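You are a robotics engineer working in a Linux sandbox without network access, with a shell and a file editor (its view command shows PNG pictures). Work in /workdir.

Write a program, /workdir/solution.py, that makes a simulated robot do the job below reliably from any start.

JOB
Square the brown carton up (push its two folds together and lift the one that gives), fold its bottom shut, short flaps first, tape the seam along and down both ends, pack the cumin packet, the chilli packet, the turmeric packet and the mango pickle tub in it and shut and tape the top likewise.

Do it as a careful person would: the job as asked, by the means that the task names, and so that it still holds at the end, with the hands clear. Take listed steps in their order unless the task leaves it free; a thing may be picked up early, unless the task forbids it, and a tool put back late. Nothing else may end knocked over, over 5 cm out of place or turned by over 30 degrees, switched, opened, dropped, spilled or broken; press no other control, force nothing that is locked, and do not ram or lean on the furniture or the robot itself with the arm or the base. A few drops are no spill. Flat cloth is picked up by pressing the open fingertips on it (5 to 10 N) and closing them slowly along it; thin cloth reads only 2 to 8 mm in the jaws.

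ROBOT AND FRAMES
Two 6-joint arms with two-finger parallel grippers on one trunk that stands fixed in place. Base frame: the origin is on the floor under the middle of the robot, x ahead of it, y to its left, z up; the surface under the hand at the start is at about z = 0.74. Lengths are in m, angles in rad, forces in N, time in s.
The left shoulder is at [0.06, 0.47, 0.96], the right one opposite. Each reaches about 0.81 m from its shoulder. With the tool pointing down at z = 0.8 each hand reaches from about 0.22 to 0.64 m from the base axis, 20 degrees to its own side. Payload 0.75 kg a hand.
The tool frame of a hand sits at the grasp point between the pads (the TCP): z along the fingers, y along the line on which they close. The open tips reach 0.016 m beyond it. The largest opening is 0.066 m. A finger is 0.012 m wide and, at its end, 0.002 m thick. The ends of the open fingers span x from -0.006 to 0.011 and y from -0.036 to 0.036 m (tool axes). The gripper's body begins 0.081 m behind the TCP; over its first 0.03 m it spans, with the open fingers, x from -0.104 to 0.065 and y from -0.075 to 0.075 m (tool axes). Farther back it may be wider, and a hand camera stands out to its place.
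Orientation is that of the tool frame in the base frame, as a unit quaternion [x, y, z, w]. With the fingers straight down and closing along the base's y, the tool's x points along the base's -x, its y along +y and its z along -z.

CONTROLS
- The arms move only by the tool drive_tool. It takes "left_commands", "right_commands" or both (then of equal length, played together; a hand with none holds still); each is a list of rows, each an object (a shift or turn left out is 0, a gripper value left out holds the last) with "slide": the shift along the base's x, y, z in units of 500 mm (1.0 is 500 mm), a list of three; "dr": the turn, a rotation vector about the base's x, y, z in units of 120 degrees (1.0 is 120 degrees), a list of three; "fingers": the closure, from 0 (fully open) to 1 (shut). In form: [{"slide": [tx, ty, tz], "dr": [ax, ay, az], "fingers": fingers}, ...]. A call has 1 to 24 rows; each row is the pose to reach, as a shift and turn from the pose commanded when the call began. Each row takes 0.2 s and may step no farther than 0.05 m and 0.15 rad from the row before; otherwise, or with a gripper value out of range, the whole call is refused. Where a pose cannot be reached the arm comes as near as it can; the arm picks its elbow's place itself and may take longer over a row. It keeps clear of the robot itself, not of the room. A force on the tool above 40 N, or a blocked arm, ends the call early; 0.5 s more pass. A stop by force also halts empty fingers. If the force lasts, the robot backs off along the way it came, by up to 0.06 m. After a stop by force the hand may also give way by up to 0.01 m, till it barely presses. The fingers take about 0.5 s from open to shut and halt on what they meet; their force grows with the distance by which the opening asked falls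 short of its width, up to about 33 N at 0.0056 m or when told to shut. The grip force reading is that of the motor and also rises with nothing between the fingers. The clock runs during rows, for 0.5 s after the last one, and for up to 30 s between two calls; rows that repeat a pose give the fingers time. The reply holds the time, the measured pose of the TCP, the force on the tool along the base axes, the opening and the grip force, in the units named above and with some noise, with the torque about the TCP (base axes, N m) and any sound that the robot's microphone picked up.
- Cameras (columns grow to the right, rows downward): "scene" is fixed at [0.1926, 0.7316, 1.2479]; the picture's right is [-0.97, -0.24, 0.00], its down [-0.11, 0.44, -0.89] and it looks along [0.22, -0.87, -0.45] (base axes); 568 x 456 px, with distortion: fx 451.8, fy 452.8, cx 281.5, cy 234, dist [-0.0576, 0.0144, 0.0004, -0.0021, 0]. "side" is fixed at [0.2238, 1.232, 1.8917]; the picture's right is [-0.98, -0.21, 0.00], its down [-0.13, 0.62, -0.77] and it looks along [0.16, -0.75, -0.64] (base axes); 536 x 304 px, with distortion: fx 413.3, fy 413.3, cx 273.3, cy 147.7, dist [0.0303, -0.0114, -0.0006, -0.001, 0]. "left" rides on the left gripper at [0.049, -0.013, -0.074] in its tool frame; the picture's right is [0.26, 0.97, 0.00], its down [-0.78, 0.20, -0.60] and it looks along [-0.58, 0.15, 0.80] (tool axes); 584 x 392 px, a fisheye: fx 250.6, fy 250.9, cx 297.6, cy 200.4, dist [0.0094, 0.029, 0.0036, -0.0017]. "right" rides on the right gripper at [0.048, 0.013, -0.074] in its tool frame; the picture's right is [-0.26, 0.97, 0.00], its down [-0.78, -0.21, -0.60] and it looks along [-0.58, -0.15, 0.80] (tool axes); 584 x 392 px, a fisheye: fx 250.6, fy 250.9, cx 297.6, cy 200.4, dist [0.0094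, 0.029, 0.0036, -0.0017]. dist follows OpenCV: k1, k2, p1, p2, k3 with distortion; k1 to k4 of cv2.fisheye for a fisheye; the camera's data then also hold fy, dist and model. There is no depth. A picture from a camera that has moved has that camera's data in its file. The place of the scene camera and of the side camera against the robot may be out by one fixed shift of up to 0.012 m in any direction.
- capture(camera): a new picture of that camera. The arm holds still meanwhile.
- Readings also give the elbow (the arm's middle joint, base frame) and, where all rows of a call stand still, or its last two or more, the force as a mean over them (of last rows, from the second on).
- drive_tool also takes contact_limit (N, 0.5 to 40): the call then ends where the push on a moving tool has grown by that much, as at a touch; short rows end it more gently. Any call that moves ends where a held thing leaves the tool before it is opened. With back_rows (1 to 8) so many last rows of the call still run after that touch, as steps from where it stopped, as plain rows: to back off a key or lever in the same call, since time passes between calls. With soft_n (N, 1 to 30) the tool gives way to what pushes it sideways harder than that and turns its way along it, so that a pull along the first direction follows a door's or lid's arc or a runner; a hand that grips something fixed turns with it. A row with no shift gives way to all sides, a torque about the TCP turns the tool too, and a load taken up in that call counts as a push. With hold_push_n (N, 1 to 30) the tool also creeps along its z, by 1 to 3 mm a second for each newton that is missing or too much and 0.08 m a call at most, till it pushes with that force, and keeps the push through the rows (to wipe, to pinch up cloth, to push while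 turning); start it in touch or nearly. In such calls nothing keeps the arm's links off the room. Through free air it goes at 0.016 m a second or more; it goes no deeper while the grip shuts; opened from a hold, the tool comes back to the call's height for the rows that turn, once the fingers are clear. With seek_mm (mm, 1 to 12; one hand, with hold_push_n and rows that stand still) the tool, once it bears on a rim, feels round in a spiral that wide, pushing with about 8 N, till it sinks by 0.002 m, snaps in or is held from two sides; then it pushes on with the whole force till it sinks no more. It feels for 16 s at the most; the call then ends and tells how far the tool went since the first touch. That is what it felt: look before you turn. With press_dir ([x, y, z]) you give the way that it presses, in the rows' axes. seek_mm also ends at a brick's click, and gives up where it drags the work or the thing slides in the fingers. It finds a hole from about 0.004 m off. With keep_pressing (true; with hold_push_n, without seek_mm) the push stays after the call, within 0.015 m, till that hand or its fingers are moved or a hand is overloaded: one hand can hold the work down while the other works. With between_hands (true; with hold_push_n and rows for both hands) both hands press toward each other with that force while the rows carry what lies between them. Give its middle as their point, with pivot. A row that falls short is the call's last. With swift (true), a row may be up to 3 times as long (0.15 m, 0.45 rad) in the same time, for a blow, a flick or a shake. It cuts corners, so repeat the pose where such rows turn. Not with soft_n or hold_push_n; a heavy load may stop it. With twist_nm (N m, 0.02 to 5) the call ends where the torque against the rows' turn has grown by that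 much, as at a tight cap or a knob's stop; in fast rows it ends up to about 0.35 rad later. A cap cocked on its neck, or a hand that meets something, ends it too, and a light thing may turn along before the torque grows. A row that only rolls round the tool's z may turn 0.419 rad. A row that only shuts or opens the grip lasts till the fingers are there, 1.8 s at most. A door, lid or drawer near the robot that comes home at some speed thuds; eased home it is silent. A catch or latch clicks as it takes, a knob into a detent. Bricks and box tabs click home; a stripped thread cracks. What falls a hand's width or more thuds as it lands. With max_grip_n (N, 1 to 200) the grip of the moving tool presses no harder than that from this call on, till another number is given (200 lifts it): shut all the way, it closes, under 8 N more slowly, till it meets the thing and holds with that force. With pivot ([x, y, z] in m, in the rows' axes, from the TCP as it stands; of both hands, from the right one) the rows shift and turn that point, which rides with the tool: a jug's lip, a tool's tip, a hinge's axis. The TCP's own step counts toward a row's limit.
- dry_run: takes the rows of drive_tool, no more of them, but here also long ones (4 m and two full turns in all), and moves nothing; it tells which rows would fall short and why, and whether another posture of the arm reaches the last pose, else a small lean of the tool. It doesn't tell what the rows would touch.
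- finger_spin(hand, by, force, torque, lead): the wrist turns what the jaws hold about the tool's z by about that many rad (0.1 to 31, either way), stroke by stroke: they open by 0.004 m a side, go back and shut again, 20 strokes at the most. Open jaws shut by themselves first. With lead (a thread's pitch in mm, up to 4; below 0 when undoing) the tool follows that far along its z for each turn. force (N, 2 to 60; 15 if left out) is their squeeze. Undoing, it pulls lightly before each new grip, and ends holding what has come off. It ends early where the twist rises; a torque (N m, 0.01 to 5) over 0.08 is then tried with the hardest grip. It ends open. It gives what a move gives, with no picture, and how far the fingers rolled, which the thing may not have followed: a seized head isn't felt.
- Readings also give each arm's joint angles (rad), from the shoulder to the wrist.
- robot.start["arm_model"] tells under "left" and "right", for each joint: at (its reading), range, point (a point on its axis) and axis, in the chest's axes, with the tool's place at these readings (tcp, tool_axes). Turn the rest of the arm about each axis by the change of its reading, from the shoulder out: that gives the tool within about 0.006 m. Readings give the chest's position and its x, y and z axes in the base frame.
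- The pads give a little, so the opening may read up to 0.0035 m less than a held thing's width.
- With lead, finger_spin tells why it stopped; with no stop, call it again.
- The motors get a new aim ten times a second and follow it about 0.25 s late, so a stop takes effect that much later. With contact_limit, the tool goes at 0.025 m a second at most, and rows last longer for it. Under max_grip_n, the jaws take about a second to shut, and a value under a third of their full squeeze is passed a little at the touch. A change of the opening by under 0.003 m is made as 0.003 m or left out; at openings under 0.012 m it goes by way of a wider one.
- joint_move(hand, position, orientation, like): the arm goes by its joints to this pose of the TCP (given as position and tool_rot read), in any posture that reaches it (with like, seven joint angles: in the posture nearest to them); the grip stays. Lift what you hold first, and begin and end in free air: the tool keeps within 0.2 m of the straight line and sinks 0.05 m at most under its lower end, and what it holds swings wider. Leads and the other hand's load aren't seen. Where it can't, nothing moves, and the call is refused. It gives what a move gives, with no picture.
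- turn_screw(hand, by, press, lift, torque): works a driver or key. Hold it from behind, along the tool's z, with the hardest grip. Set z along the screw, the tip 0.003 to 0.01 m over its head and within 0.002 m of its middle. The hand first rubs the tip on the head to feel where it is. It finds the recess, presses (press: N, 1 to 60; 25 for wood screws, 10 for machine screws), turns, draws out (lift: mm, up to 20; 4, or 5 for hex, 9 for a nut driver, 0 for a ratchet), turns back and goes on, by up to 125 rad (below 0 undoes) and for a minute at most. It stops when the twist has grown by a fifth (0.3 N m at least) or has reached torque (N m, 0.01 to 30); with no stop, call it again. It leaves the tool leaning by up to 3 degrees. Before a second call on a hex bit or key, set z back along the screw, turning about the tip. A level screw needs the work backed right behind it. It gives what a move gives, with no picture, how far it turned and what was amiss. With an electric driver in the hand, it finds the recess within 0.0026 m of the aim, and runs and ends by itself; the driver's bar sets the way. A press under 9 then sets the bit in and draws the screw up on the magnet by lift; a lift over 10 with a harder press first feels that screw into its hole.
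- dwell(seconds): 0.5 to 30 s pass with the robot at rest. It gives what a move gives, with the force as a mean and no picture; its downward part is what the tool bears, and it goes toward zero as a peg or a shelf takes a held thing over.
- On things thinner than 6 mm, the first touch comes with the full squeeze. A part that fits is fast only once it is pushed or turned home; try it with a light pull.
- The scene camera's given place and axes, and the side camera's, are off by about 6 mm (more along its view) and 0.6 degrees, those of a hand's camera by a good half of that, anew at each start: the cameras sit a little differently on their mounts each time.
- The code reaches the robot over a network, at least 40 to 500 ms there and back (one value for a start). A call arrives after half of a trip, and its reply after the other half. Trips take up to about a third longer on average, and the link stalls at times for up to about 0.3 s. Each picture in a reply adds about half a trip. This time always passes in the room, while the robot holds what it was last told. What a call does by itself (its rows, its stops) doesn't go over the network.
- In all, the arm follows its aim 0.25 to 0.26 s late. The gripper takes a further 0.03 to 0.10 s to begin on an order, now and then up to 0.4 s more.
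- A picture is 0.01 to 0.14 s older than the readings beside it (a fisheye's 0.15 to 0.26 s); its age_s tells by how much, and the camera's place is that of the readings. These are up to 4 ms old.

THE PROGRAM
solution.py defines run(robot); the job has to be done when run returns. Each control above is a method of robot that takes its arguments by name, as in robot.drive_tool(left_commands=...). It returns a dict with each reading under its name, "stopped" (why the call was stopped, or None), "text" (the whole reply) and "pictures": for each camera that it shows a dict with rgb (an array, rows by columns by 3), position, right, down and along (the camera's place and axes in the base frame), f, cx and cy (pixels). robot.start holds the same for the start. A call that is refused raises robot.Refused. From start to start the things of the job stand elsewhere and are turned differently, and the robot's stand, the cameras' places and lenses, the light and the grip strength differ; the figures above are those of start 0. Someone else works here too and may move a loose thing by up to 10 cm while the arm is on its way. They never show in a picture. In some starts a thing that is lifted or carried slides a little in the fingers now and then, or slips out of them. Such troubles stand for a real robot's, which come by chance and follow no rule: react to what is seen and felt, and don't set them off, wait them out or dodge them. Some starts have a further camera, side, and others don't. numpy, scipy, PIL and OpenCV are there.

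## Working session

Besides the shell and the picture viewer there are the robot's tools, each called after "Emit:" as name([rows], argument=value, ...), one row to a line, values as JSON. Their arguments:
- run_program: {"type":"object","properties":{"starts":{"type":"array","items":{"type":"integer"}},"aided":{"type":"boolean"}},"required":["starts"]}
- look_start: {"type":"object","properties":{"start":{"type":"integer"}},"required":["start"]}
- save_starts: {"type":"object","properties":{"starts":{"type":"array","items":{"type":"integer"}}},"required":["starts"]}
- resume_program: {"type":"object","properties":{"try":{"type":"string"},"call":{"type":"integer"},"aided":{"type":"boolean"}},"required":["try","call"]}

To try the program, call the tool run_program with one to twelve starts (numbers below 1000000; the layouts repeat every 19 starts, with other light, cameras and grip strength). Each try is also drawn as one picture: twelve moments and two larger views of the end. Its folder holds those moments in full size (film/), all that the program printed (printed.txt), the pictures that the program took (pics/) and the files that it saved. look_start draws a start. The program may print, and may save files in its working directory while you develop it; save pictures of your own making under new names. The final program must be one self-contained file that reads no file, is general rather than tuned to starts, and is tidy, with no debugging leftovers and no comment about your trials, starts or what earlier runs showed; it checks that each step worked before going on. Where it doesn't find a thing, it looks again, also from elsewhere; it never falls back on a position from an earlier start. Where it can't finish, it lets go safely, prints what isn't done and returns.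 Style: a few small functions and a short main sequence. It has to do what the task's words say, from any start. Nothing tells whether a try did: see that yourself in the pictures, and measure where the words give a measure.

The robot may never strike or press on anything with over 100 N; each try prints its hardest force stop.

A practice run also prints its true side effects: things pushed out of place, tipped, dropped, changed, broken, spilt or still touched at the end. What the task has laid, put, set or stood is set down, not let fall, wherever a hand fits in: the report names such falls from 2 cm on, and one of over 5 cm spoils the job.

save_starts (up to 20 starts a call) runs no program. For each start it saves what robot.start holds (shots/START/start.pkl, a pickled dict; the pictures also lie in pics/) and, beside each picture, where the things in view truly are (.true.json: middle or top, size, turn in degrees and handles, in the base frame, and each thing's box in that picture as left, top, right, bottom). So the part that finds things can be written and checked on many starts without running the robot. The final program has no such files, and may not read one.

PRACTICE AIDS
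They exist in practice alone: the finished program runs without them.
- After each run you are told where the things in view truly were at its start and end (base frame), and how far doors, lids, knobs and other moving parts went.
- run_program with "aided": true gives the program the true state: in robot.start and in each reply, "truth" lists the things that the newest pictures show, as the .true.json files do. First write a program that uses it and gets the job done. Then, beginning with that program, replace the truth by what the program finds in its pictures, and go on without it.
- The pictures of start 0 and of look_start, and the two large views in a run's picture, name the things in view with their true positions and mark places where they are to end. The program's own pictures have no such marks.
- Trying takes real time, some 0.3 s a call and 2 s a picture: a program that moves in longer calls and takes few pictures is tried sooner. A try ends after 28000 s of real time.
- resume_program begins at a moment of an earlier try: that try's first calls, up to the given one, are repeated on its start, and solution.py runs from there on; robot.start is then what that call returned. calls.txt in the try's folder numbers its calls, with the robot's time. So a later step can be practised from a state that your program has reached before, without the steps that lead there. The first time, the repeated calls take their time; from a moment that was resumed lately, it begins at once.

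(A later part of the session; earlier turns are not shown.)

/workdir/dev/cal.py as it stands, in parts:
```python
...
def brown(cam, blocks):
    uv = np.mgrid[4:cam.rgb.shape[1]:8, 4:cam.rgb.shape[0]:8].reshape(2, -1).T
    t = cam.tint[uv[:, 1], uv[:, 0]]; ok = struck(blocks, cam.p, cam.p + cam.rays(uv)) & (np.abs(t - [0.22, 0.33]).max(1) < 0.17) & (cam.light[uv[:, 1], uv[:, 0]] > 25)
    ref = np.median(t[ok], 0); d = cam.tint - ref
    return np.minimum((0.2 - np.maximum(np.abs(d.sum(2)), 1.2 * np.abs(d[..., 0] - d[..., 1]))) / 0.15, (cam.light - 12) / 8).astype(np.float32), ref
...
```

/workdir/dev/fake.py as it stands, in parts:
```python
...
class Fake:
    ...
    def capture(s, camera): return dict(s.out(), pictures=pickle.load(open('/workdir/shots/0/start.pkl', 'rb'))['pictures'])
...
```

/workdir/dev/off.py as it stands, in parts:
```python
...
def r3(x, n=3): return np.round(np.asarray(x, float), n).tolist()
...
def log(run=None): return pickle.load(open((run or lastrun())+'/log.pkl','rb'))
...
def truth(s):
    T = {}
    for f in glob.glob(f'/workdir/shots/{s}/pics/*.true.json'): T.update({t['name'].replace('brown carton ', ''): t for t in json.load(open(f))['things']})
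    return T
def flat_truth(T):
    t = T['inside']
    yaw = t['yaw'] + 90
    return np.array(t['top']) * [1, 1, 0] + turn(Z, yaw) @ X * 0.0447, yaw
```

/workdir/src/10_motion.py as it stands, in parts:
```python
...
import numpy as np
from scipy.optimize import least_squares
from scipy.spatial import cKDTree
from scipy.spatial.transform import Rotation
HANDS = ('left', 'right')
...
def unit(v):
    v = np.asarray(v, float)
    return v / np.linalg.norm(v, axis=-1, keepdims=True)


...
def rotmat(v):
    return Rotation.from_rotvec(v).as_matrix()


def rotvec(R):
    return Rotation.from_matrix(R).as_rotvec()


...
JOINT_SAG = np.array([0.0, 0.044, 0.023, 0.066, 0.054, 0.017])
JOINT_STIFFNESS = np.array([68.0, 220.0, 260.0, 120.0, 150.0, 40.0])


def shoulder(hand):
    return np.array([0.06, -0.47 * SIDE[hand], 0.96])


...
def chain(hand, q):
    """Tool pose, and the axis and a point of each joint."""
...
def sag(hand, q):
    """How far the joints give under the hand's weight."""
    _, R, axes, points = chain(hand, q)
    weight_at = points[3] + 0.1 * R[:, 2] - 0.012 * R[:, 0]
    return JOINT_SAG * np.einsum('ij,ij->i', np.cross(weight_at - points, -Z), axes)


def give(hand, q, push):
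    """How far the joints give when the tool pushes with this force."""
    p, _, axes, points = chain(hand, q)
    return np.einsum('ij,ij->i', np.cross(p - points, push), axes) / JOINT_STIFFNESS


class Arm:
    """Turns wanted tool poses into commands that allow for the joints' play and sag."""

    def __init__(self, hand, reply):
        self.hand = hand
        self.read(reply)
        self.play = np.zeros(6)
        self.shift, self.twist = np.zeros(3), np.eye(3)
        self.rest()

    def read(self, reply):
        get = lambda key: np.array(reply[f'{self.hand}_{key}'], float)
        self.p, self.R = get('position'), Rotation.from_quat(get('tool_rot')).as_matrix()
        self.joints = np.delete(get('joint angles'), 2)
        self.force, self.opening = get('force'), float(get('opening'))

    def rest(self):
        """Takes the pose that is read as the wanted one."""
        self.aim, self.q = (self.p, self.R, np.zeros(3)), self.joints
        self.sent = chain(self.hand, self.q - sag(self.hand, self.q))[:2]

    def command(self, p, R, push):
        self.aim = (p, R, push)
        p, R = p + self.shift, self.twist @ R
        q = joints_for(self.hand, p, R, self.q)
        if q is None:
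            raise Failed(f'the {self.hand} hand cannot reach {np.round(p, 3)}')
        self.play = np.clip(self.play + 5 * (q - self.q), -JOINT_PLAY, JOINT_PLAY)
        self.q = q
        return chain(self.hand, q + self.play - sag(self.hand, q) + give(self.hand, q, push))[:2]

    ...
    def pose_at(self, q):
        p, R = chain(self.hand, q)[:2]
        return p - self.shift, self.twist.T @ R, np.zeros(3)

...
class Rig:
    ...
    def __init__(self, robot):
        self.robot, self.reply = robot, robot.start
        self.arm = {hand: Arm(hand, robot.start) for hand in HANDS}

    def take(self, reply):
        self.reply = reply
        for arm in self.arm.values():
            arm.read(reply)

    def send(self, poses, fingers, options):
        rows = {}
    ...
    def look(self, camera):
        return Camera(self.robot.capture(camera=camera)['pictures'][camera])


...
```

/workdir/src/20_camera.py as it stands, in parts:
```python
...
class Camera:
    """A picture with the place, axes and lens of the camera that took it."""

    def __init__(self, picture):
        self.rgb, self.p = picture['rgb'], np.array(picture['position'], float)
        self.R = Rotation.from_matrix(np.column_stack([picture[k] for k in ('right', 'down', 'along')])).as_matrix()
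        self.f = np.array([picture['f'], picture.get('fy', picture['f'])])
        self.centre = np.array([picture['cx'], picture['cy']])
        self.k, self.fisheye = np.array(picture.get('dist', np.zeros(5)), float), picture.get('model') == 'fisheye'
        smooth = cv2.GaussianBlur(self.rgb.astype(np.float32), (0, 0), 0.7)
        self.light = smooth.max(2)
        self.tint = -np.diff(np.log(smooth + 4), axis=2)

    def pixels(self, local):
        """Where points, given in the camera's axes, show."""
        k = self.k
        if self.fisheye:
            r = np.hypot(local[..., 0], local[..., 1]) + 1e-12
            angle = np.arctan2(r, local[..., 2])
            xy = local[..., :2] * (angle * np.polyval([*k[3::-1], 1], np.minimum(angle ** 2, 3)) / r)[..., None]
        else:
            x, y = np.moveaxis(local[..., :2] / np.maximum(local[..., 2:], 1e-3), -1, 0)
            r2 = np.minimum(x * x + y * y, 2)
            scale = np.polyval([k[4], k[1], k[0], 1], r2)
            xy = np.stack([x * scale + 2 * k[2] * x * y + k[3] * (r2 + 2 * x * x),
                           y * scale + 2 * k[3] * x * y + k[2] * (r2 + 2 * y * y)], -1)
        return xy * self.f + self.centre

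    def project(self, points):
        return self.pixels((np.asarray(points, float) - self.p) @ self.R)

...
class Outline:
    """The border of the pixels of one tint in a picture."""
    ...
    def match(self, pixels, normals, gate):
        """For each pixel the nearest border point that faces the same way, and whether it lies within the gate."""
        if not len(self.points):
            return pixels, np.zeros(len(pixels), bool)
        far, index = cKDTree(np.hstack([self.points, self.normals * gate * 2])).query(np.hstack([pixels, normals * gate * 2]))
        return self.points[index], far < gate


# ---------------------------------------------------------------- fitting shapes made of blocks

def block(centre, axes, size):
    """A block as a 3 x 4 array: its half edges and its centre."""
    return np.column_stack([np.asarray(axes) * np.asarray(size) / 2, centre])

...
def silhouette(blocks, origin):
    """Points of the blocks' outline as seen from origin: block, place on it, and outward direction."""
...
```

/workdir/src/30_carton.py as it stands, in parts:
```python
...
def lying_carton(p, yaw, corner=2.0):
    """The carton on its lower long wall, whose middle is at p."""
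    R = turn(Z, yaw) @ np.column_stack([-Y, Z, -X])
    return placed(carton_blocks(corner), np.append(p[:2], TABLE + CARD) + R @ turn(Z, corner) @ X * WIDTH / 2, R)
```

```bash
cd /workdir && cat dev/cal.py dev/cal2.py dev/e15.py dev/off.py dev/fake.py
```

```text
exec(open('/workdir/dev/off.py').read())
def brown(cam, blocks):
    uv = np.mgrid[4:cam.rgb.shape[1]:8, 4:cam.rgb.shape[0]:8].reshape(2, -1).T
    t = cam.tint[uv[:, 1], uv[:, 0]]; ok = struck(blocks, cam.p, cam.p + cam.rays(uv)) & (np.abs(t - [0.22, 0.33]).max(1) < 0.17) & (cam.light[uv[:, 1], uv[:, 0]] > 25)
    ref = np.median(t[ok], 0); d = cam.tint - ref
    return np.minimum((0.2 - np.maximum(np.abs(d.sum(2)), 1.2 * np.abs(d[..., 0] - d[..., 1]))) / 0.15, (cam.light - 12) / 8).astype(np.float32), ref
def fit6(cam, blocks):
    like, ref = brown(cam, blocks); ol = Outline(cam, like); x = np.zeros(6); sig = np.array([.02] * 3 + [.06] * 3)
    proj = lambda x, P: cam.pixels((P - cam.p - x[:3]) @ (rotmat(x[3:]) @ cam.R))
    for gate in (25, 20, 14, 10, 7, 5, 4, 3, 3):
        i, sp, n = silhouette(blocks, cam.p + x[:3]); P = np.einsum('nij,nj->ni', blocks[i], sp)
        u = proj(x, P); N = unit(proj(x, P + n * 0.0005) - u); m, ok = ol.match(u, N, gate)
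        f = lambda x: np.r_[((proj(x, P[ok]) - m[ok]) * N[ok]).sum(1) / (gate / 4), x / sig * 0.5]
        r = least_squares(f, x, loss='soft_l1', x_scale=sig); x = r.x
    C = np.linalg.inv(r.jac.T @ r.jac)
    return x, C, ok, u, r.fun[:-6] * gate / 4, ref, ol
if __name__ == '__main__':
  out = {}
  for s in (4, 1, 7):
    o, yaw = flat_truth(truth(s)); B = lying_carton(o, yaw); ims = []
    for e in log(f'runs/031_start{s}'):
        if 'left_position' in e['o']: last = e['o']
        if not e['cam']: continue
        cam = Cam(e['pic']); x, C, ok, u, res, ref, ol = fit6(cam, B); h = e['cam']
        p = np.array(last[h + '_position']); dt = x[:3] + rotmat(x[3:]) @ (p - cam.p) - (p - cam.p)
        q = np.delete(last[h + '_joint angles'], 2)
        out.setdefault((s, h), []).append(dict(x=x, C=C, q=q, p=p, cp=cam.p, cR=cam.R, ok=ok.mean(), n=e['n'], F=last[h + '_force']))
        if 0: print(s, h[0], r3(q, 1), 'tcp', r3(dt * 1000, 0), 'rot', r3(np.degrees(x[3:]), 1), f'ok {ok.mean():.2f} rms {res.std():.2f} m {res.mean():.2f}', r3(ref, 2), r3(np.sqrt(np.diag(C))[:3].max() * 1000, 1))
        im = draw(cam, [], 0.6, gain=1.3)
        for a, k in zip(u, ok): cv2.circle(im, tuple(np.int32(np.clip(a * 0.6, -999, 999))), 1, (0, 255, 0) if k else (255, 0, 0), -1)
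        ims.append(im)
    sheet(ims[::2], f'tmp/c{s}.png', 4)
  pickle.dump(out, open('tmp/cal.pkl', 'wb'))
exec(open('/workdir/dev/off.py').read())
D = pickle.load(open('/workdir/tmp/cal.pkl', 'rb'))
def design(h, d, terms):
    p, R, ax, pt = chain(h, d['q']); J = np.vstack([np.cross(ax, d['cp'] - pt).T, ax.T])
    M = np.block([[R, np.zeros((3, 3))], [np.zeros((3, 3)), R]])
    tau = sag(h, d['q']) / np.maximum(JOINT_SAG, 1e-9)
    cols = [J, M]; sig = [0.05] * 6 + [0.004] * 3 + [0.007] * 3
    if 'flex' in terms: cols.append(J * tau); sig += [0.2] * 6
    if 'lash' in terms: cols.append(J * np.tanh(tau / 0.005)); sig += [0.02] * 6
    if 'dir' in terms: cols.append(J * d['dir']); sig += [0.02] * 6
    if 'gain' in terms: cols.append(J * (d['q'] - [0.9, 0.3, 1.5, 0.2, 1.2, 0.8])); sig += [0.05] * 6
    if 'sin' in terms: cols += [J * np.sin(d['q']), J * np.cos(d['q'])]; sig += [0.03] * 12
    if 'sin2' in terms: cols += [J * np.sin(2*d['q']), J * np.cos(2*d['q'])]; sig += [0.03] * 12
    if 'base' in terms: cols.append(np.block([[np.eye(3), -np.cross(d['cp'] - pt[0], np.eye(3)).T], [np.zeros((3, 3)), np.eye(3)]])); sig += [0.01] * 3 + [0.02] * 3
    if 'len' in terms: cols.append(np.vstack([np.array([unit(pt[2]-pt[1]), unit(pt[3]-pt[2]), ax[1]]).T, np.zeros((3, 3))])); sig += [0.01] * 3
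    return np.hstack(cols), np.array(sig)
for terms in (['gain'], ['sin2'], ['base'], ['len'], ['gain','dir']):
  print(terms)
  for (s, h), L in D.items():
    for a, b in zip([L[0]] + L, L): b['dir'] = np.sign(b['q'] - a['q'])
    L = [d for d in L if np.abs(d['x'][:3]).max() < 0.03 and d['ok'] > 0.5]
    W = [np.linalg.cholesky(np.linalg.inv(d['C'] + np.diag([.001] * 3 + [.002] * 3) ** 2)).T for d in L]
    A = np.vstack([w @ design(h, d, terms)[0] for d, w in zip(L, W)]); y = np.concatenate([w @ d['x'] for d, w in zip(L, W)]); sig = design(h, L[0], terms)[1]
    x = least_squares(lambda x: np.r_[A @ x - y, x / sig], sig * 0, loss='soft_l1', x_scale=sig).x
    res = np.array([d['x'] - design(h, d, terms)[0] @ x for d in L])
    # residual at the carton's place
    at = np.array([r[:3] + np.cross(r[3:], d['cR'][:, 2] * 0.15) for r, d in zip(res, L)])
    print(s, h[0], len(L), f'chi {np.std(A @ x - y):.2f}', 'res', r3(at.std(0) * 1000, 1), r3(np.degrees(res[:, 3:].std(0)), 1), 'dq', r3(np.degrees(x[:6]), 1), r3(x[12:]*1000, 0) if len(x)<19 else '')
def trial(rig):
    QUIET[0] = True
    rng = np.random.default_rng(1); t = TRUTH['inside']
    c = np.array(t['top']) * [1, 1, 0] + turn(Z, t['yaw'] + 90) @ [0.045, -0.075, 0.75]
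    park = lambda h: [([0.30, -SIDE[h] * 0.42, 1.0], frame(-Z, Y))]
    for h in HANDS:
        rig.travel(**{o: park(o) for o in HANDS if o != h}, fingers={o: 0 for o in HANDS})
        n = 0
        while n < 16:
            az, el, d = np.radians(-SIDE[h] * rng.uniform(20, 200)), np.radians(rng.uniform(35, 88)), rng.uniform(0.27, 0.36)
            R = frame(-v, turn(Z, rng.uniform(-120, 120)) @ Y) @ turn(Y, 22)
            p = c + v * d - R @ [0.049, 0, -0.074]
            q = joints_for(h, p, R, rig.arm[h].q)
            if joint_margin(q) < 0.3 or p[2] < 0.88 or p[0] < 0.2 or abs(q[3]) > 2 or q[2] > 2.6 or (p - 0.2 * R[:, 2])[2] < 1.0 or abs(q[4]) < 0.15: continue
            if rig.travel(**{h: [(p, R)]}): say('stop', rig.reply['text'][-400:]); continue
            rig.look(h); n += 1
import sys, glob, json, pickle, os
from PIL import Image
for _f in sorted(glob.glob('/workdir/src/[0-8]*.py')): exec(compile(open(_f).read(),_f,'exec'))
Cam=Camera
np.set_printoptions(linewidth=200,suppress=True,precision=4)
def r3(x, n=3): return np.round(np.asarray(x, float), n).tolist()
def loadpic(path):
    d = json.load(open(path.replace('.png', '.json'))); d['rgb'] = np.array(Image.open(path).convert('RGB')); return d
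def draw(cam, segs, scale=1.5, col=(255, 0, 255), img=None, gain=1.0):
    if img is None:
        img = cv2.resize(np.clip(cam.rgb * gain, 0, 255).astype(np.uint8), None, fx=scale, fy=scale, interpolation=cv2.INTER_CUBIC)
    for a, b in segs:
        P = np.linspace(a, b, 16); uv = (cam.project(P) + 0.5) * scale - 0.5
        if np.abs(uv).max() < 1e4: cv2.polylines(img, [np.round(uv * 16).astype(np.int32)], False, col, 1, cv2.LINE_AA, 4)
    return img
def sheet(imgs, out, cols=3):
    H = max(i.shape[0] for i in imgs); W = max(i.shape[1] for i in imgs); rows = (len(imgs) + cols - 1) // cols
    m = np.zeros((H * rows, W * cols, 3), np.uint8)
    for k, i in enumerate(imgs): m[(k // cols) * H:(k // cols) * H + i.shape[0], (k % cols) * W:(k % cols) * W + i.shape[1]] = i
    Image.fromarray(m).save(out)
def loop(P): return [(P[i], P[(i + 1) % len(P)]) for i in range(len(P))]
def lastrun(): return sorted(glob.glob('/workdir/runs/*'))[-1]
def rectify(cam, o, ex, ey, xr, yr, res=0.0004, gain=1.0, grid=0.02):
    xs = np.arange(xr[0], xr[1], res); ys = np.arange(yr[0], yr[1], res)
    X = np.asarray(o) + xs[None, :, None] * np.asarray(ex) + ys[:, None, None] * np.asarray(ey)
    uv = cam.project(X).astype(np.float32)
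    im = cv2.remap(np.clip(cam.rgb * gain, 0, 255).astype(np.uint8), uv[..., 0], uv[..., 1], cv2.INTER_CUBIC)
    if grid:
        ov = im.copy()
        for g in np.arange(np.ceil(xr[0] / grid), xr[1] / grid):
            i = int(round((g * grid - xr[0]) / res)); cv2.line(ov, (i, 0), (i, len(ys)), (255, 0, 0), 1)
        for g in np.arange(np.ceil(yr[0] / grid), yr[1] / grid):
            i = int(round((g * grid - yr[0]) / res)); cv2.line(ov, (0, i), (len(xs), i), (255, 0, 0), 1)
        im = cv2.addWeighted(im, 0.7, ov, 0.3, 0)
        for g in np.arange(np.ceil(xr[0] / grid), xr[1] / grid):
            cv2.putText(im, f'{g*grid*1000:.0f}', (int((g * grid - xr[0]) / res) + 1, 10), 0, 0.35, (255, 255, 0), 1)
        for g in np.arange(np.ceil(yr[0] / grid), yr[1] / grid):
            cv2.putText(im, f'{g*grid*1000:.0f}', (1, int((g * grid - yr[0]) / res) - 1), 0, 0.35, (255, 255, 0), 1)
    return im
def plot(series, w=260, h=200, title='', rng=None):
    im = np.full((h, w, 3), 255, np.uint8); A = np.vstack([np.c_[x, y] for x, y in series])
    lo, hi = (A.min(0), A.max(0)) if rng is None else (np.array(rng[0]), np.array(rng[1]))
    T = lambda P: ((P - lo) / (hi - lo + 1e-9) * [w - 20, -(h - 30)] + [10, h - 10]).astype(np.int32)
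    cv2.line(im, tuple(T(np.array([lo[0], 0]))), tuple(T(np.array([hi[0], 0]))), (200, 200, 200))
    for (x, y), c in zip(series, [(255, 0, 0), (0, 150, 0), (0, 0, 255), (200, 120, 0), (150, 0, 150), (0, 150, 150)] * 5):
        P = T(np.c_[x, y]); cv2.polylines(im, [P], False, c, 1, cv2.LINE_AA)
        for p in P: cv2.circle(im, tuple(p), 1, c, -1)
    cv2.putText(im, f'{title} y {lo[1]:.3g}..{hi[1]:.3g}', (2, 12), 0, 0.4, (0, 0, 0), 1)
    return im

def log(run=None): return pickle.load(open((run or lastrun())+'/log.pkl','rb'))
def shots(run=None, out='/workdir/tmp/a.png', cols=3, scale=0.9, sel=None, cams=None, gain=1.4):
    P=[e for e in log(run) if e['cam'] and (cams is None or e['cam'] in cams)]
    if sel is not None: P=[P[i] for i in sel] if not isinstance(sel,slice) else P[sel]
    ims=[]
    for e in P:
        im=draw(Cam(e['pic']),[],scale,gain=gain); cv2.putText(im,f"#{e['n']} {e['cam']}",(4,14),0,0.5,(255,255,0),1); ims.append(im)
    sheet(ims,out,cols)
def truth(s):
    T = {}
    for f in glob.glob(f'/workdir/shots/{s}/pics/*.true.json'): T.update({t['name'].replace('brown carton ', ''): t for t in json.load(open(f))['things']})
    return T
def flat_truth(T):
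    t = T['inside']
    yaw = t['yaw'] + 90
    return np.array(t['top']) * [1, 1, 0] + turn(Z, yaw) @ X * 0.0447, yaw
# offline dry run of solution.py from its RESUME state: checks joints, prints margins
import sys, pickle, base64, os, numpy as np
os.chdir('/workdir/tmp')
src = open('/workdir/solution.py').read(); G = {}; exec(compile(src, 'solution.py', 'exec'), G)
from scipy.spatial.transform import Rotation
HANDS = G['HANDS']
class Fake:
    Refused = ValueError
    def __init__(s, start): s.start = start; s.o = dict(start); s.o.pop('truth', None); s.n = 0; s.rig = None
    def out(s):
        for h, a in s.rig.arm.items():
            s.o[h + '_position'] = a.aim[0]; s.o[h + '_tool_rot'] = Rotation.from_matrix(a.aim[1]).as_quat(); s.o[h + '_joint angles'] = np.insert(a.q, 2, 0)
        return dict(s.o, stopped=None, text='')
    def drive_tool(s, **k):
        s.o['time_s'] += 0.7 + 0.2 * len(k.get('left_commands') or k.get('right_commands')); return s.out()
    def dwell(s, seconds): s.o['time_s'] += seconds; return s.out()
    def capture(s, camera): return dict(s.out(), pictures=pickle.load(open('/workdir/shots/0/start.pkl', 'rb'))['pictures'])
run, call = sys.argv[1], int(sys.argv[2])
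L = pickle.load(open(f'/workdir/runs/{run}/log.pkl', 'rb'))
F = Fake(dict([e for e in L if e['n'] <= call and 'left_position' in e['o']][-1]['o']))
Rig, Arm = G['Rig'], G['Arm']; init = Rig.__init__
def ini(s, r): init(s, r); F.rig = s
Rig.__init__ = ini
Q = {h: [] for h in HANDS}; cmd = Arm.command
def c2(s, *a):
    q0 = s.q; o = cmd(s, *a); Q[s.hand].append((s.q, np.abs(s.q - q0).max())); return o
Arm.command = c2
fol = Rig.follow
def f2(s, paths, *a, **k):
    for h in Q: Q[h].clear()
    o = fol(s, paths, *a, **k); line = f"#{G['NCALL'][0]} {F.o['time_s']:.0f}s"; bad = False
    for h in paths:
        q = np.array([x[0] for x in Q[h]]); m = min(G['joint_margin'](x) for x in q); d = max(x[1] for x in Q[h])
        line += f" {h[0]} m{m:.2f} d{d:.2f} {np.round(q[-1], 1).tolist()}"; bad |= m < 0.1 or d > 0.3
    if bad or len(sys.argv) > 3: print(line, '<<<' * int(bad))
    return o
Rig.follow = f2; G['say'] = lambda *a: None; G['note'] = lambda *a: None
G['expect'] = lambda c, yaw: G['TRUTH'].update(inside=dict(top=list(c), yaw=yaw))
G['run'](F); print('end', F.o['time_s'])
```

```bash
cd /workdir && python3 - <<'E'
import re
s=open('src/10_motion.py').read()
s=s.replace('''    def __init__(self, hand, reply):
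        self.hand = hand
        self.read(reply)
''','''    def __init__(self, hand, reply):
        self.hand, self.offset = hand, np.zeros(6)
        self.read(reply)
''')
s=s.replace('''        get = lambda key: np.array(reply[f'{self.hand}_{key}'], float)
        self.p, self.R = get('position'), Rotation.from_quat(get('tool_rot')).as_matrix()
        self.joints = np.delete(get('joint angles'), 2)
        self.force, self.opening = get('force'), float(get('opening'))
''','''        get = lambda key: np.array(reply[f'{self.hand}_{key}'], float)
        self.joints = np.delete(get('joint angles'), 2)
        self.p, self.R = chain(self.hand, self.joints + self.offset)[:2]
        self.force, self.opening = get('force'), float(get('opening'))

    def correct(self, offset):
        """Takes new errors of the joints' readings; the arm stays where it is."""
        self.q, self.offset = self.q + offset - self.offset, offset
        self.p, self.R = chain(self.hand, self.joints + offset)[:2]
        self.aim = (*self.pose_at(self.q)[:2], self.aim[2])
''')
s=s.replace('''        self.aim, self.q = (self.p, self.R, np.zeros(3)), self.joints
        self.sent = chain(self.hand, self.q - sag(self.hand, self.q))[:2]
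''','''        self.aim, self.q = (self.p, self.R, np.zeros(3)), self.joints + self.offset
        self.sent = chain(self.hand, self.joints - sag(self.hand, self.q))[:2]
''')
s=s.replace("return chain(self.hand, q + self.play - sag(self.hand, q) + give(self.hand, q, push))[:2]","return chain(self.hand, q - self.offset + self.play - sag(self.hand, q) + give(self.hand, q, push))[:2]")
s=s.replace('''        self.arm = {hand: Arm(hand, robot.start) for hand in HANDS}
''','''        self.arm = {hand: Arm(hand, robot.start) for hand in HANDS}
        self.bias, self.certainty = np.zeros(len(BIAS_SPREAD)), np.diag(BIAS_SPREAD ** -2.0)

    def calibrate(self, bias, certainty):
        self.bias, self.certainty = bias, certainty
        for hand, arm in self.arm.items():
            arm.correct(bias[BIAS[hand]][6:])
''')
s=s.replace('''        return Camera(self.robot.capture(camera=camera)['pictures'][camera])
''','''        self.take(self.robot.capture(camera=camera))
        return Camera(self.reply['pictures'][camera], camera, self.arm[camera].joints if camera in HANDS else None, self.bias)
''')
s=s.replace('''JOINT_STIFFNESS = np.array([68.0, 220.0, 260.0, 120.0, 150.0, 40.0])
''','''JOINT_STIFFNESS = np.array([68.0, 220.0, 260.0, 120.0, 150.0, 40.0])

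# The errors to be found: each camera's shift and turn on its mount, and for the hands the offsets of the joints.
BIAS = {'left': slice(0, 12), 'right': slice(12, 24), 'scene': slice(24, 30), 'side': slice(30, 36)}
BIAS_SPREAD = np.repeat([0.003, 0.005, 0.02, 0.045] * 2 + [0.009, 0.01] * 2, 3)
''')
open('src/10_motion.py','w').write(s)

s=open('src/20_camera.py').read()
s=s.replace('''    def __init__(self, picture):
        self.rgb, self.p = picture['rgb'], np.array(picture['position'], float)
        self.R = Rotation.from_matrix(np.column_stack([picture[k] for k in ('right', 'down', 'along')])).as_matrix()
''','''    def __init__(self, picture, name='scene', joints=None, bias=BIAS_SPREAD * 0):
        self.rgb, self.name, self.joints = picture['rgb'], name, joints
        axes = Rotation.from_matrix(np.column_stack([picture[k] for k in ('right', 'down', 'along')])).as_matrix()
        p, R = self.carrier(0)
        self.mount = R.T @ (picture['position'] - p), R.T @ axes
        self.p, self.R = self.pose(bias)
''')
s=s.replace('''    def pixels(self, local):''','''    def carrier(self, offset):
        return (np.zeros(3), np.eye(3)) if self.joints is None else chain(self.name, self.joints + offset)[:2]

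    def pose(self, bias):
        own = bias[BIAS[self.name]]
        p, R = self.carrier(own[6:])
        return p + R @ (self.mount[0] + own[:3]), R @ rotmat(own[3:6]) @ self.mount[1]

    def slack(self, bias):
        """How the camera shifts and turns with each of the errors."""
        (p, R), result = self.pose(bias), np.zeros((6, len(bias)))
        for k in range(len(bias))[BIAS[self.name]]:
            q, Q = self.pose(bias + 1e-5 * np.eye(len(bias))[k])
            result[:, k] = np.append(q - p, rotvec(Q @ R.T)) / 1e-5
        return result

    def pixels(self, local):''')
s=s.rstrip('\n')+'''


def misfit(outline, blocks, changes, gate):
    """How far the blocks' outline lies from the picture's, and how that changes with the shape and the camera."""
    camera = outline.camera
    index, spots, side = silhouette(blocks, camera.p)
    points = np.einsum('nij,nj->ni', blocks[index], spots)
    pixels = camera.project(points)
    slope = (camera.project(points[:, None] + 1e-4 * np.eye(3)) - pixels[:, None]) / 1e-4
    along = np.einsum('ni,nij->nj', np.cross(side, points - camera.p), slope)
    normals = unit(along[:, ::-1] * [1, -1])
    normals *= np.sign(np.einsum('ni,nij,nj->n', side, slope, normals))[:, None]
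    found, near = outline.match(pixels, normals, gate)
    pull = np.einsum('nij,nj->ni', slope, normals)
    by_shape = np.einsum('ni,knij,nj->nk', pull, changes[:, index], spots)
    by_camera = -np.hstack([pull, np.cross(points - camera.p, pull)])
    return ((found - pixels) * normals).sum(1)[near], by_shape[near], by_camera[near], near.mean()


def fit(rig, shape, guess, spread, outlines, gates=(24, 16, 11, 8, 6, 4, 3, 3), learn=False):
    """Fits shape(values) and the cameras' errors to outlines; gives the values and the share of the outline found."""
    guess, spread = np.asarray(guess, float), np.asarray(spread, float)
    n, m = len(guess), len(guess) + len(rig.bias)
    start = np.concatenate([guess, rig.bias, np.zeros(6 * len(outlines))])
    prior = block_diag(np.diag(spread ** -2), rig.certainty, *[np.diag(WOBBLE ** -2)] * len(outlines))
    x, slacks = start.copy(), [outline.camera.slack(rig.bias) for outline in outlines]
    for gate in gates:
        blocks = shape(x[:n])
        changes = np.array([(shape(x[:n] + step) - blocks) / step.sum() for step in np.diag(spread / 100)])
        rows, gaps, shares = [], [], []
        for k, outline in enumerate(outlines):
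            (p, R), wobble = outline.camera.pose(x[n:m]), x[m:].reshape(-1, 6)[k]
            outline.camera.p, outline.camera.R = p + wobble[:3], rotmat(wobble[3:]) @ R
            gap, by_shape, by_camera, share = misfit(outline, blocks, changes, gate)
            rows.append(np.hstack([by_shape, by_camera @ slacks[k], np.kron(np.eye(len(outlines))[k], by_camera)]))
            gaps, shares = gaps + [gap], shares + [share]
        J, gap, step = np.vstack(rows), np.concatenate(gaps), x * 0
        for _ in range(4):
            weighted = J.T / (max(gate / 2, 2) ** 2 + 9 * (gap - J @ step) ** 2)
            certainty = weighted @ J + prior
            step = np.linalg.solve(certainty, weighted @ gap + prior @ (start - x))
        x += step
    if learn:
        rig.calibrate(x[n:m], np.linalg.inv(np.linalg.inv(certainty)[n:m, n:m]))
    return x[:n], np.array(shares)
'''
s=s.replace('''# ---------------------------------------------------------------- fitting shapes made of blocks
''','''# ---------------------------------------------------------------- fitting shapes made of blocks

WOBBLE = np.repeat([0.0012, 0.004], 3)

''')
open('src/20_camera.py','w').write(s)
s=open('src/10_motion.py').read()
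s=s.replace('from scipy.optimize import least_squares\n','from scipy.linalg import block_diag\nfrom scipy.optimize import least_squares\n')
open('src/10_motion.py','w').write(s)
E
cat > dev/cal3.py <<'E'
exec(open('/workdir/dev/cal.py').read().split('if __name__')[0])
import time
class R0:
    def __init__(s): s.bias, s.certainty = np.zeros(36), np.diag(BIAS_SPREAD ** -2.0)
    def calibrate(s, b, c): s.bias, s.certainty = b, c
def cams(run):
    out = []
    for e in log(run):
        if e['cam']: out.append(Camera(e['pic'], e['cam'], np.delete(e['o'][e['cam'] + '_joint angles'], 2) if e['cam'] in HANDS else None))
    return out
if __name__ == '__main__':
  B0 = {}
  for s in (4, 1, 7):
    o, yaw = flat_truth(truth(s)); C = cams(f'runs/031_start{s}'); rig = R0()
    shape = lambda v: lying_carton(v[:2], v[2], v[3]) + np.outer([0, 0, v[4]], [0, 0, 0, 1])
    g = np.array([o[0] + 0.005, o[1] - 0.005, yaw + 1, 2, 0]); t = time.time()
    ol = [Outline(c, brown(c, shape(g))[0]) for c in C]
    v, sh = fit(rig, shape, g, [0.02, 0.02, 5, 1, 0.002], ol, learn=True)
    print(s, f'{time.time() - t:.1f}s', r3((v[:2] - o[:2]) * 1000, 1), r3(v[2] - yaw, 2), r3(v[3:], 4), r3(sh.min(), 2))
    for h in HANDS:
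        b = rig.bias[BIAS[h]]; print('  ', h, r3(b[:3] * 1000, 1), r3(np.degrees(b[3:]), 1))
        W = np.array([np.r_[c.p - c.pose(rig.bias)[0], rotvec(c.R @ c.pose(rig.bias)[1].T)] for c in C if c.name == h])
        print('     wobble', r3(W[:, :3].std(0) * 1000, 1), r3(np.degrees(W[:, 3:].std(0)), 2))
    B0[s] = rig.bias, rig.certainty
  pickle.dump(B0, open('tmp/bias.pkl', 'wb'))
E
python3 dev/cal3.py
```

```text
Traceback (most recent call last):
  File "/workdir/dev/cal3.py", line 14, in <module>
    o, yaw = flat_truth(truth(s)); C = cams(f'runs/031_start{s}'); rig = R0()
                                       ~~~~^^^^^^^^^^^^^^^^^^^^^^
  File "/workdir/dev/cal3.py", line 9, in cams
    if e['cam']: out.append(Camera(e['pic'], e['cam'], np.delete(e['o'][e['cam'] + '_joint angles'], 2) if e['cam'] in HANDS else None))
                                                                 ~~~~~~^^^^^^^^^^^^^^^^^^^^^^^^^^^^
KeyError: 'left_joint angles'
```

```bash
cd /workdir && python3 - <<'E'
import pickle
L=pickle.load(open('runs/031_start4/log.pkl','rb'))
e=[e for e in L if e['cam']][0]; print(e['o'].keys(), e['o']['text'][:400]); print({k:v for k,v in e['pic'].items() if k!='rgb'})
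E
```

```text
dict_keys(['stopped', 'text', 'taken', 'truth']) taken
{'position': array([0.3792, 0.1367, 1.0431]), 'right': array([ 0.1333,  0.8821, -0.4517]), 'down': array([ 0.9793, -0.0472,  0.1969]), 'along': array([ 0.1524, -0.4686, -0.8702]), 'f': 250.6, 'cx': 297.6, 'cy': 200.4, 'fy': 250.9, 'dist': array([ 0.0094,  0.029 ,  0.0036, -0.0017]), 'model': 'fisheye', 'age_s': 0.195}
```

```bash
cd /workdir && python3 - <<'E'
s=open('src/10_motion.py').read()
s=s.replace('''        self.take(self.robot.capture(camera=camera))
        return Camera(self.reply['pictures'][camera], camera, self.arm[camera].joints if camera in HANDS else None, self.bias)
''','''        picture = self.robot.capture(camera=camera)['pictures'][camera]
        return Camera(picture, camera, self.arm[camera].joints if camera in HANDS else None, self.bias)
''')
open('src/10_motion.py','w').write(s)
s=open('dev/cal3.py').read()
s=s.replace("""        if e['cam']: out.append(Camera(e['pic'], e['cam'], np.delete(e['o'][e['cam'] + '_joint angles'], 2)""","""        if 'left_position' in e['o']: last = e['o']
        if e['cam']: out.append(Camera(e['pic'], e['cam'], np.delete(last[e['cam'] + '_joint angles'], 2)""")
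open('dev/cal3.py','w').write(s)
E
python3 dev/cal3.py
```

```text
4 12.4s [12.7, -1.6] 0.05 [2.4859, 0.0024] 0.57
   left [0.8, 0.3, 3.0] [0.0, -0.2, -0.0, -1.3, -0.0, -0.7, 2.8, -1.5, 0.0]
     wobble [0.4, 0.4, 0.5] [0.12, 0.09, 0.07]
   right [-0.6, 0.5, -0.7] [0.0, -0.2, 0.0, -0.0, 0.1, -0.1, -1.1, -3.2, 1.6]
     wobble [0.4, 0.3, 0.4] [0.1, 0.07, 0.09]
1 9.9s [-0.0, -1.0] -0.01 [2.3885, -0.0011] 0.44
   left [4.4, 0.7, -2.8] [0.1, 0.2, -0.0, 0.5, 0.3, -0.5, -1.1, 0.3, 1.6]
     wobble [0.3, 0.2, 0.5] [0.05, 0.05, 0.05]
   right [-2.3, -0.5, 0.7] [-0.2, -0.1, -0.0, 0.7, 0.3, 0.3, -2.3, -0.6, -1.3]
     wobble [0.3, 0.3, 0.3] [0.06, 0.05, 0.08]
7 11.0s [4.2, -1.3] -0.64 [2.3324, 0.0003] 0.47
   left [1.3, -3.4, -4.5] [0.1, -0.2, 0.0, 1.5, 0.4, -0.6, -3.6, -1.1, 0.9]
     wobble [0.5, 0.4, 0.7] [0.13, 0.12, 0.3]
   right [3.1, 2.9, -3.3] [0.1, -0.3, -0.0, 0.2, -0.6, 0.8, -1.1, -1.0, -1.1]
     wobble [0.4, 0.6, 0.4] [0.09, 0.08, 0.16]
```

```bash
cd /workdir && python3 - <<'E'
exec(open('dev/off.py').read())
for s in (4,1,7):
    L=log(f'runs/031_start{s}'); T=L[-2]['TRUTH']; t0=truth(s)
    print(s, T['inside']['top'],T['inside']['yaw'], t0['inside']['top'], t0['inside']['yaw'], T.get('brown carton',{}).get('centre'), flat_truth(t0), L[-2]['o']['chest position'], L[-2]['o']['chest axes'])
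    st=pickle.load(open(f'shots/{s}/start.pkl','rb'))
    print(st['arm_model']['left'][0] if isinstance(st['arm_model']['left'],list) else str(st['arm_model']['left'])[:300])
    print(st['left_position'], chain('left',np.delete(st['left_joint angles'],2))[0])
E
```

```text
4 [0.28, 0.032, 0.818] -80.0 [0.28, 0.032, 0.818] -80.0 [0.324, 0.039, 0.742] (array([0.324 , 0.0398, 0.    ]), 10.0) [-0.0, -0.0, 0.96] [[1.0, 0.0, 0.0], [0.0, 1.0, 0.0], [0.0, 0.0, 1.0]]
{'at': [1.04004, 0.13771, 0.0, 1.33553, 0.00087, 1.68878, 1.0362], 'range': [[-3.05433, 3.05433], [-1.81514, 1.22173], [0.0, 0.0], [0.03491, 3.10669], [-3.05433, 3.05433], [-1.8326, 2.19911], [-3.05433, 3.05433]], 'point': [[0.06, 0.47, -0.048], [0.06, 0.47, 0.0], [0.06, 0.47, 0.0], [0.1107, 0.3836,
[0.2596, 0.1296, 1.0784] [0.2595 0.1294 1.0786]
1 [0.34, 0.07, 0.818] -90.0 [0.34, 0.07, 0.818] -90.0 [0.385, 0.07, 0.742] (array([0.3847, 0.07  , 0.    ]), 0.0) [0.0001, -0.0001, 0.96] [[1.0, 0.0, 0.0], [0.0, 1.0, 0.0], [0.0, 0.0, 1.0]]
{'at': [0.88226, 0.1672, 0.0, 1.31772, -0.00122, 1.67796, 0.8793], 'range': [[-3.05433, 3.05433], [-1.81514, 1.22173], [0.0, 0.0], [0.03491, 3.10669], [-3.05433, 3.05433], [-1.8326, 2.19911], [-3.05433, 3.05433]], 'point': [[0.06, 0.47, -0.048], [0.06, 0.47, 0.0], [0.06, 0.47, 0.0], [0.129, 0.3861, 
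[0.3165, 0.159, 1.0721] [0.3171 0.159  1.0716]
7 [0.34, 0.17, 0.818] -90.0 [0.34, 0.17, 0.818] -90.0 [0.385, 0.17, 0.742] (array([0.3847, 0.17  , 0.    ]), 0.0) [0.0001, 0.0001, 0.96] [[1.0, 0.0, 0.0], [0.0, 1.0, 0.0], [0.0, 0.0, 1.0]]
{'at': [0.49777, 0.10123, 0.0, 1.47445, 0.00017, 1.58825, 0.49428], 'range': [[-3.05433, 3.05433], [-1.81514, 1.22173], [0.0, 0.0], [0.03491, 3.10669], [-3.05433, 3.05433], [-1.8326, 2.19911], [-3.05433, 3.05433]], 'point': [[0.06, 0.47, -0.048], [0.06, 0.47, 0.0], [0.06, 0.47, 0.0], [0.1387, 0.4272
[0.3985, 0.2863, 1.0512] [0.3984 0.2864 1.0513]
```

```bash
cd /workdir && cat > tmp/x.py <<'E'
exec(open('/workdir/dev/cal3.py').read().split('if __name__')[0].join(['','']) if 0 else open('/workdir/dev/cal3.py').read().replace("__name__ == '__main__'", "0"))
for s in (4,):
    o, yaw = flat_truth(truth(s)); C = cams(f'runs/031_start{s}')
    for pin in (0.0002, 0.02):
        rig = R0()
        shape = lambda v: lying_carton(v[:2], v[2], v[3]) + np.outer([0, 0, v[4]], [0, 0, 0, 1])
        g = np.array([o[0], o[1], yaw, 2.4, 0]); 
        ol = [Outline(c, brown(c, shape(g))[0]) for c in C]
        v, sh = fit(rig, shape, g, [pin, pin, pin*200, 1, pin/10], ol, learn=True)
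        print(s, r3((v[:2] - o[:2]) * 1000, 1), r3(v[2] - yaw, 2), r3(v[3:], 4), r3(sh.min(), 2))
        for h in HANDS:
            b = rig.bias[BIAS[h]]; print('  ', h, r3(b[:3] * 1000, 1), r3(np.degrees(b[3:]), 1))
            W = np.array([np.r_[c.p - c.pose(rig.bias)[0], rotvec(c.R @ c.pose(rig.bias)[1].T)] for c in C if c.name == h])
            print('     wobble', r3(W[:, :3].std(0) * 1000, 1), r3(W[:, :3].mean(0) * 1000, 1), r3(np.degrees(W[:, 3:].std(0)), 2))
        print(r3(rig.bias,4))
E
python3 tmp/x.py; cat dev/e7.py; grep -n "gun" runs/030_start4/say.txt | cut -c1-260
```

```text
4 [0.2, -0.0] 0.03 [2.6058, 0.0] 0.54
   left [3.5, 0.6, 1.0] [0.3, -0.5, -0.0, -0.3, -0.3, 0.3, 2.7, -1.8, 1.0]
     wobble [0.6, 0.6, 0.7] [-0.2, 0.3, -0.2] [0.17, 0.14, 0.09]
   right [1.4, 1.8, -1.6] [-0.1, -0.5, 0.0, 1.2, -0.1, 0.8, -1.1, -3.5, 2.7]
     wobble [0.5, 0.5, 0.9] [-0.3, -0.3, -0.1] [0.11, 0.14, 0.07]
[0.0035, 0.0006, 0.001, 0.0045, -0.0079, -0.0003, -0.0046, -0.0048, 0.0044, 0.0475, -0.0306, 0.0172, 0.0014, 0.0018, -0.0016, -0.0016, -0.008, 0.0004, 0.0205, -0.002, 0.0142, -0.0186, -0.0606, 0.0473, 0.0, 0.0, 0.0, 0.0, 0.0, 0.0, 0.0, 0.0, 0.0, 0.0, 0.0, 0.0]
4 [12.7, -1.6] 0.06 [2.5022, 0.0024] 0.57
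   left [0.8, 0.3, 3.0] [0.0, -0.2, -0.0, -1.3, -0.0, -0.7, 2.8, -1.5, 0.0]
     wobble [0.4, 0.4, 0.5] [0.0, 0.1, -0.1] [0.12, 0.09, 0.07]
   right [-0.6, 0.5, -0.7] [0.0, -0.2, 0.0, 0.0, 0.1, -0.1, -1.1, -3.2, 1.6]
     wobble [0.4, 0.3, 0.4] [-0.0, -0.1, -0.0] [0.1, 0.07, 0.09]
[0.0008, 0.0003, 0.003, 0.0004, -0.0028, -0.0001, -0.0218, -0.0002, -0.0125, 0.0485, -0.0268, 0.0006, -0.0006, 0.0005, -0.0007, 0.0002, -0.0039, 0.0003, 0.0001, 0.0018, -0.0012, -0.0184, -0.0559, 0.0287, 0.0, 0.0, 0.0, 0.0, 0.0, 0.0, 0.0, 0.0, 0.0, 0.0, 0.0, 0.0]
def gunframe(gx, gz):
    gx = unit(gx); gz = unit(gz); return np.column_stack([gx, np.cross(gz, gx), gz])
ROLLER = np.array([0.141, -0.051, 0.0])
def gunline():
    t = TRUTH['blue tape gun']; say('   gun', t['centre'], t['yaw'], t['tilt'], t['handles'], {k: v for k, v in TRUTH.items() if 'tape' in k and k != 'blue tape gun'})
def trial(rig):
    a = rig.arm['right']
    t = TRUTH['blue tape gun']; c, h = np.array(t['centre']), np.array(t['handles'][0])
    G = turn(X, 10) @ gunframe(-Z, -Y)
    rol = c + G @ ROLLER
    off = G.T @ (a.p - rol); IN = G.T @ a.R
    at = lambda p, th: (np.asarray(p) + (GG := turn(Y, th) @ gunframe(-Z, -Y)) @ off, GG @ IN)
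    z0 = 0.7525 + 0.0115; y = -0.05
    rig.move([([0.38, 0.07, 0.83], frame([0, -1, -1.2], X))], [at([0.38, y, z0 + 0.02], 36)]); gunline()
    rig.go('right', at([0.38, y, z0 - 0.03], 36), free=False, step=0.005); rig.robot.dwell(seconds=2)
    gunline(); rig.look('left')
    rig.go('right', at([0.31, y, z0 - 0.03], 36), free=False, step=0.005); gunline(); rig.look('left')
    rig.go('right', at([0.31, y, z0 + 0.02], 0), free=False, step=0.01); gunline(); rig.look('left')
    rig.go('right', at([0.33, y, z0 - 0.03], 0), free=False, step=0.005)
    rig.go('right', at([0.42, y, z0 - 0.03], 0), free=False, step=0.005); gunline(); rig.look('left')
    rig.go('right', at([0.47, y, z0 + 0.02], -70), free=False, step=0.01)
    rig.go('right', at([0.47, y, z0 - 0.03], -70), free=False, step=0.005); gunline(); rig.robot.dwell(seconds=2)
    rig.go('right', at([0.40, y, z0 - 0.03], -70), free=False, step=0.005); gunline(); rig.look('left')
    rig.go('right', at([0.40, y, z0 + 0.05], -70), free=False, step=0.01); gunline(); rig.look('left')
9:   gun [0.461, -0.251, 0.98] -2.0 32 [[0.38, -0.266, 1.029]] {}
11:   gun [0.532, -0.017, 1.003] 85.0 114 [[0.511, -0.054, 1.088]] {}
```

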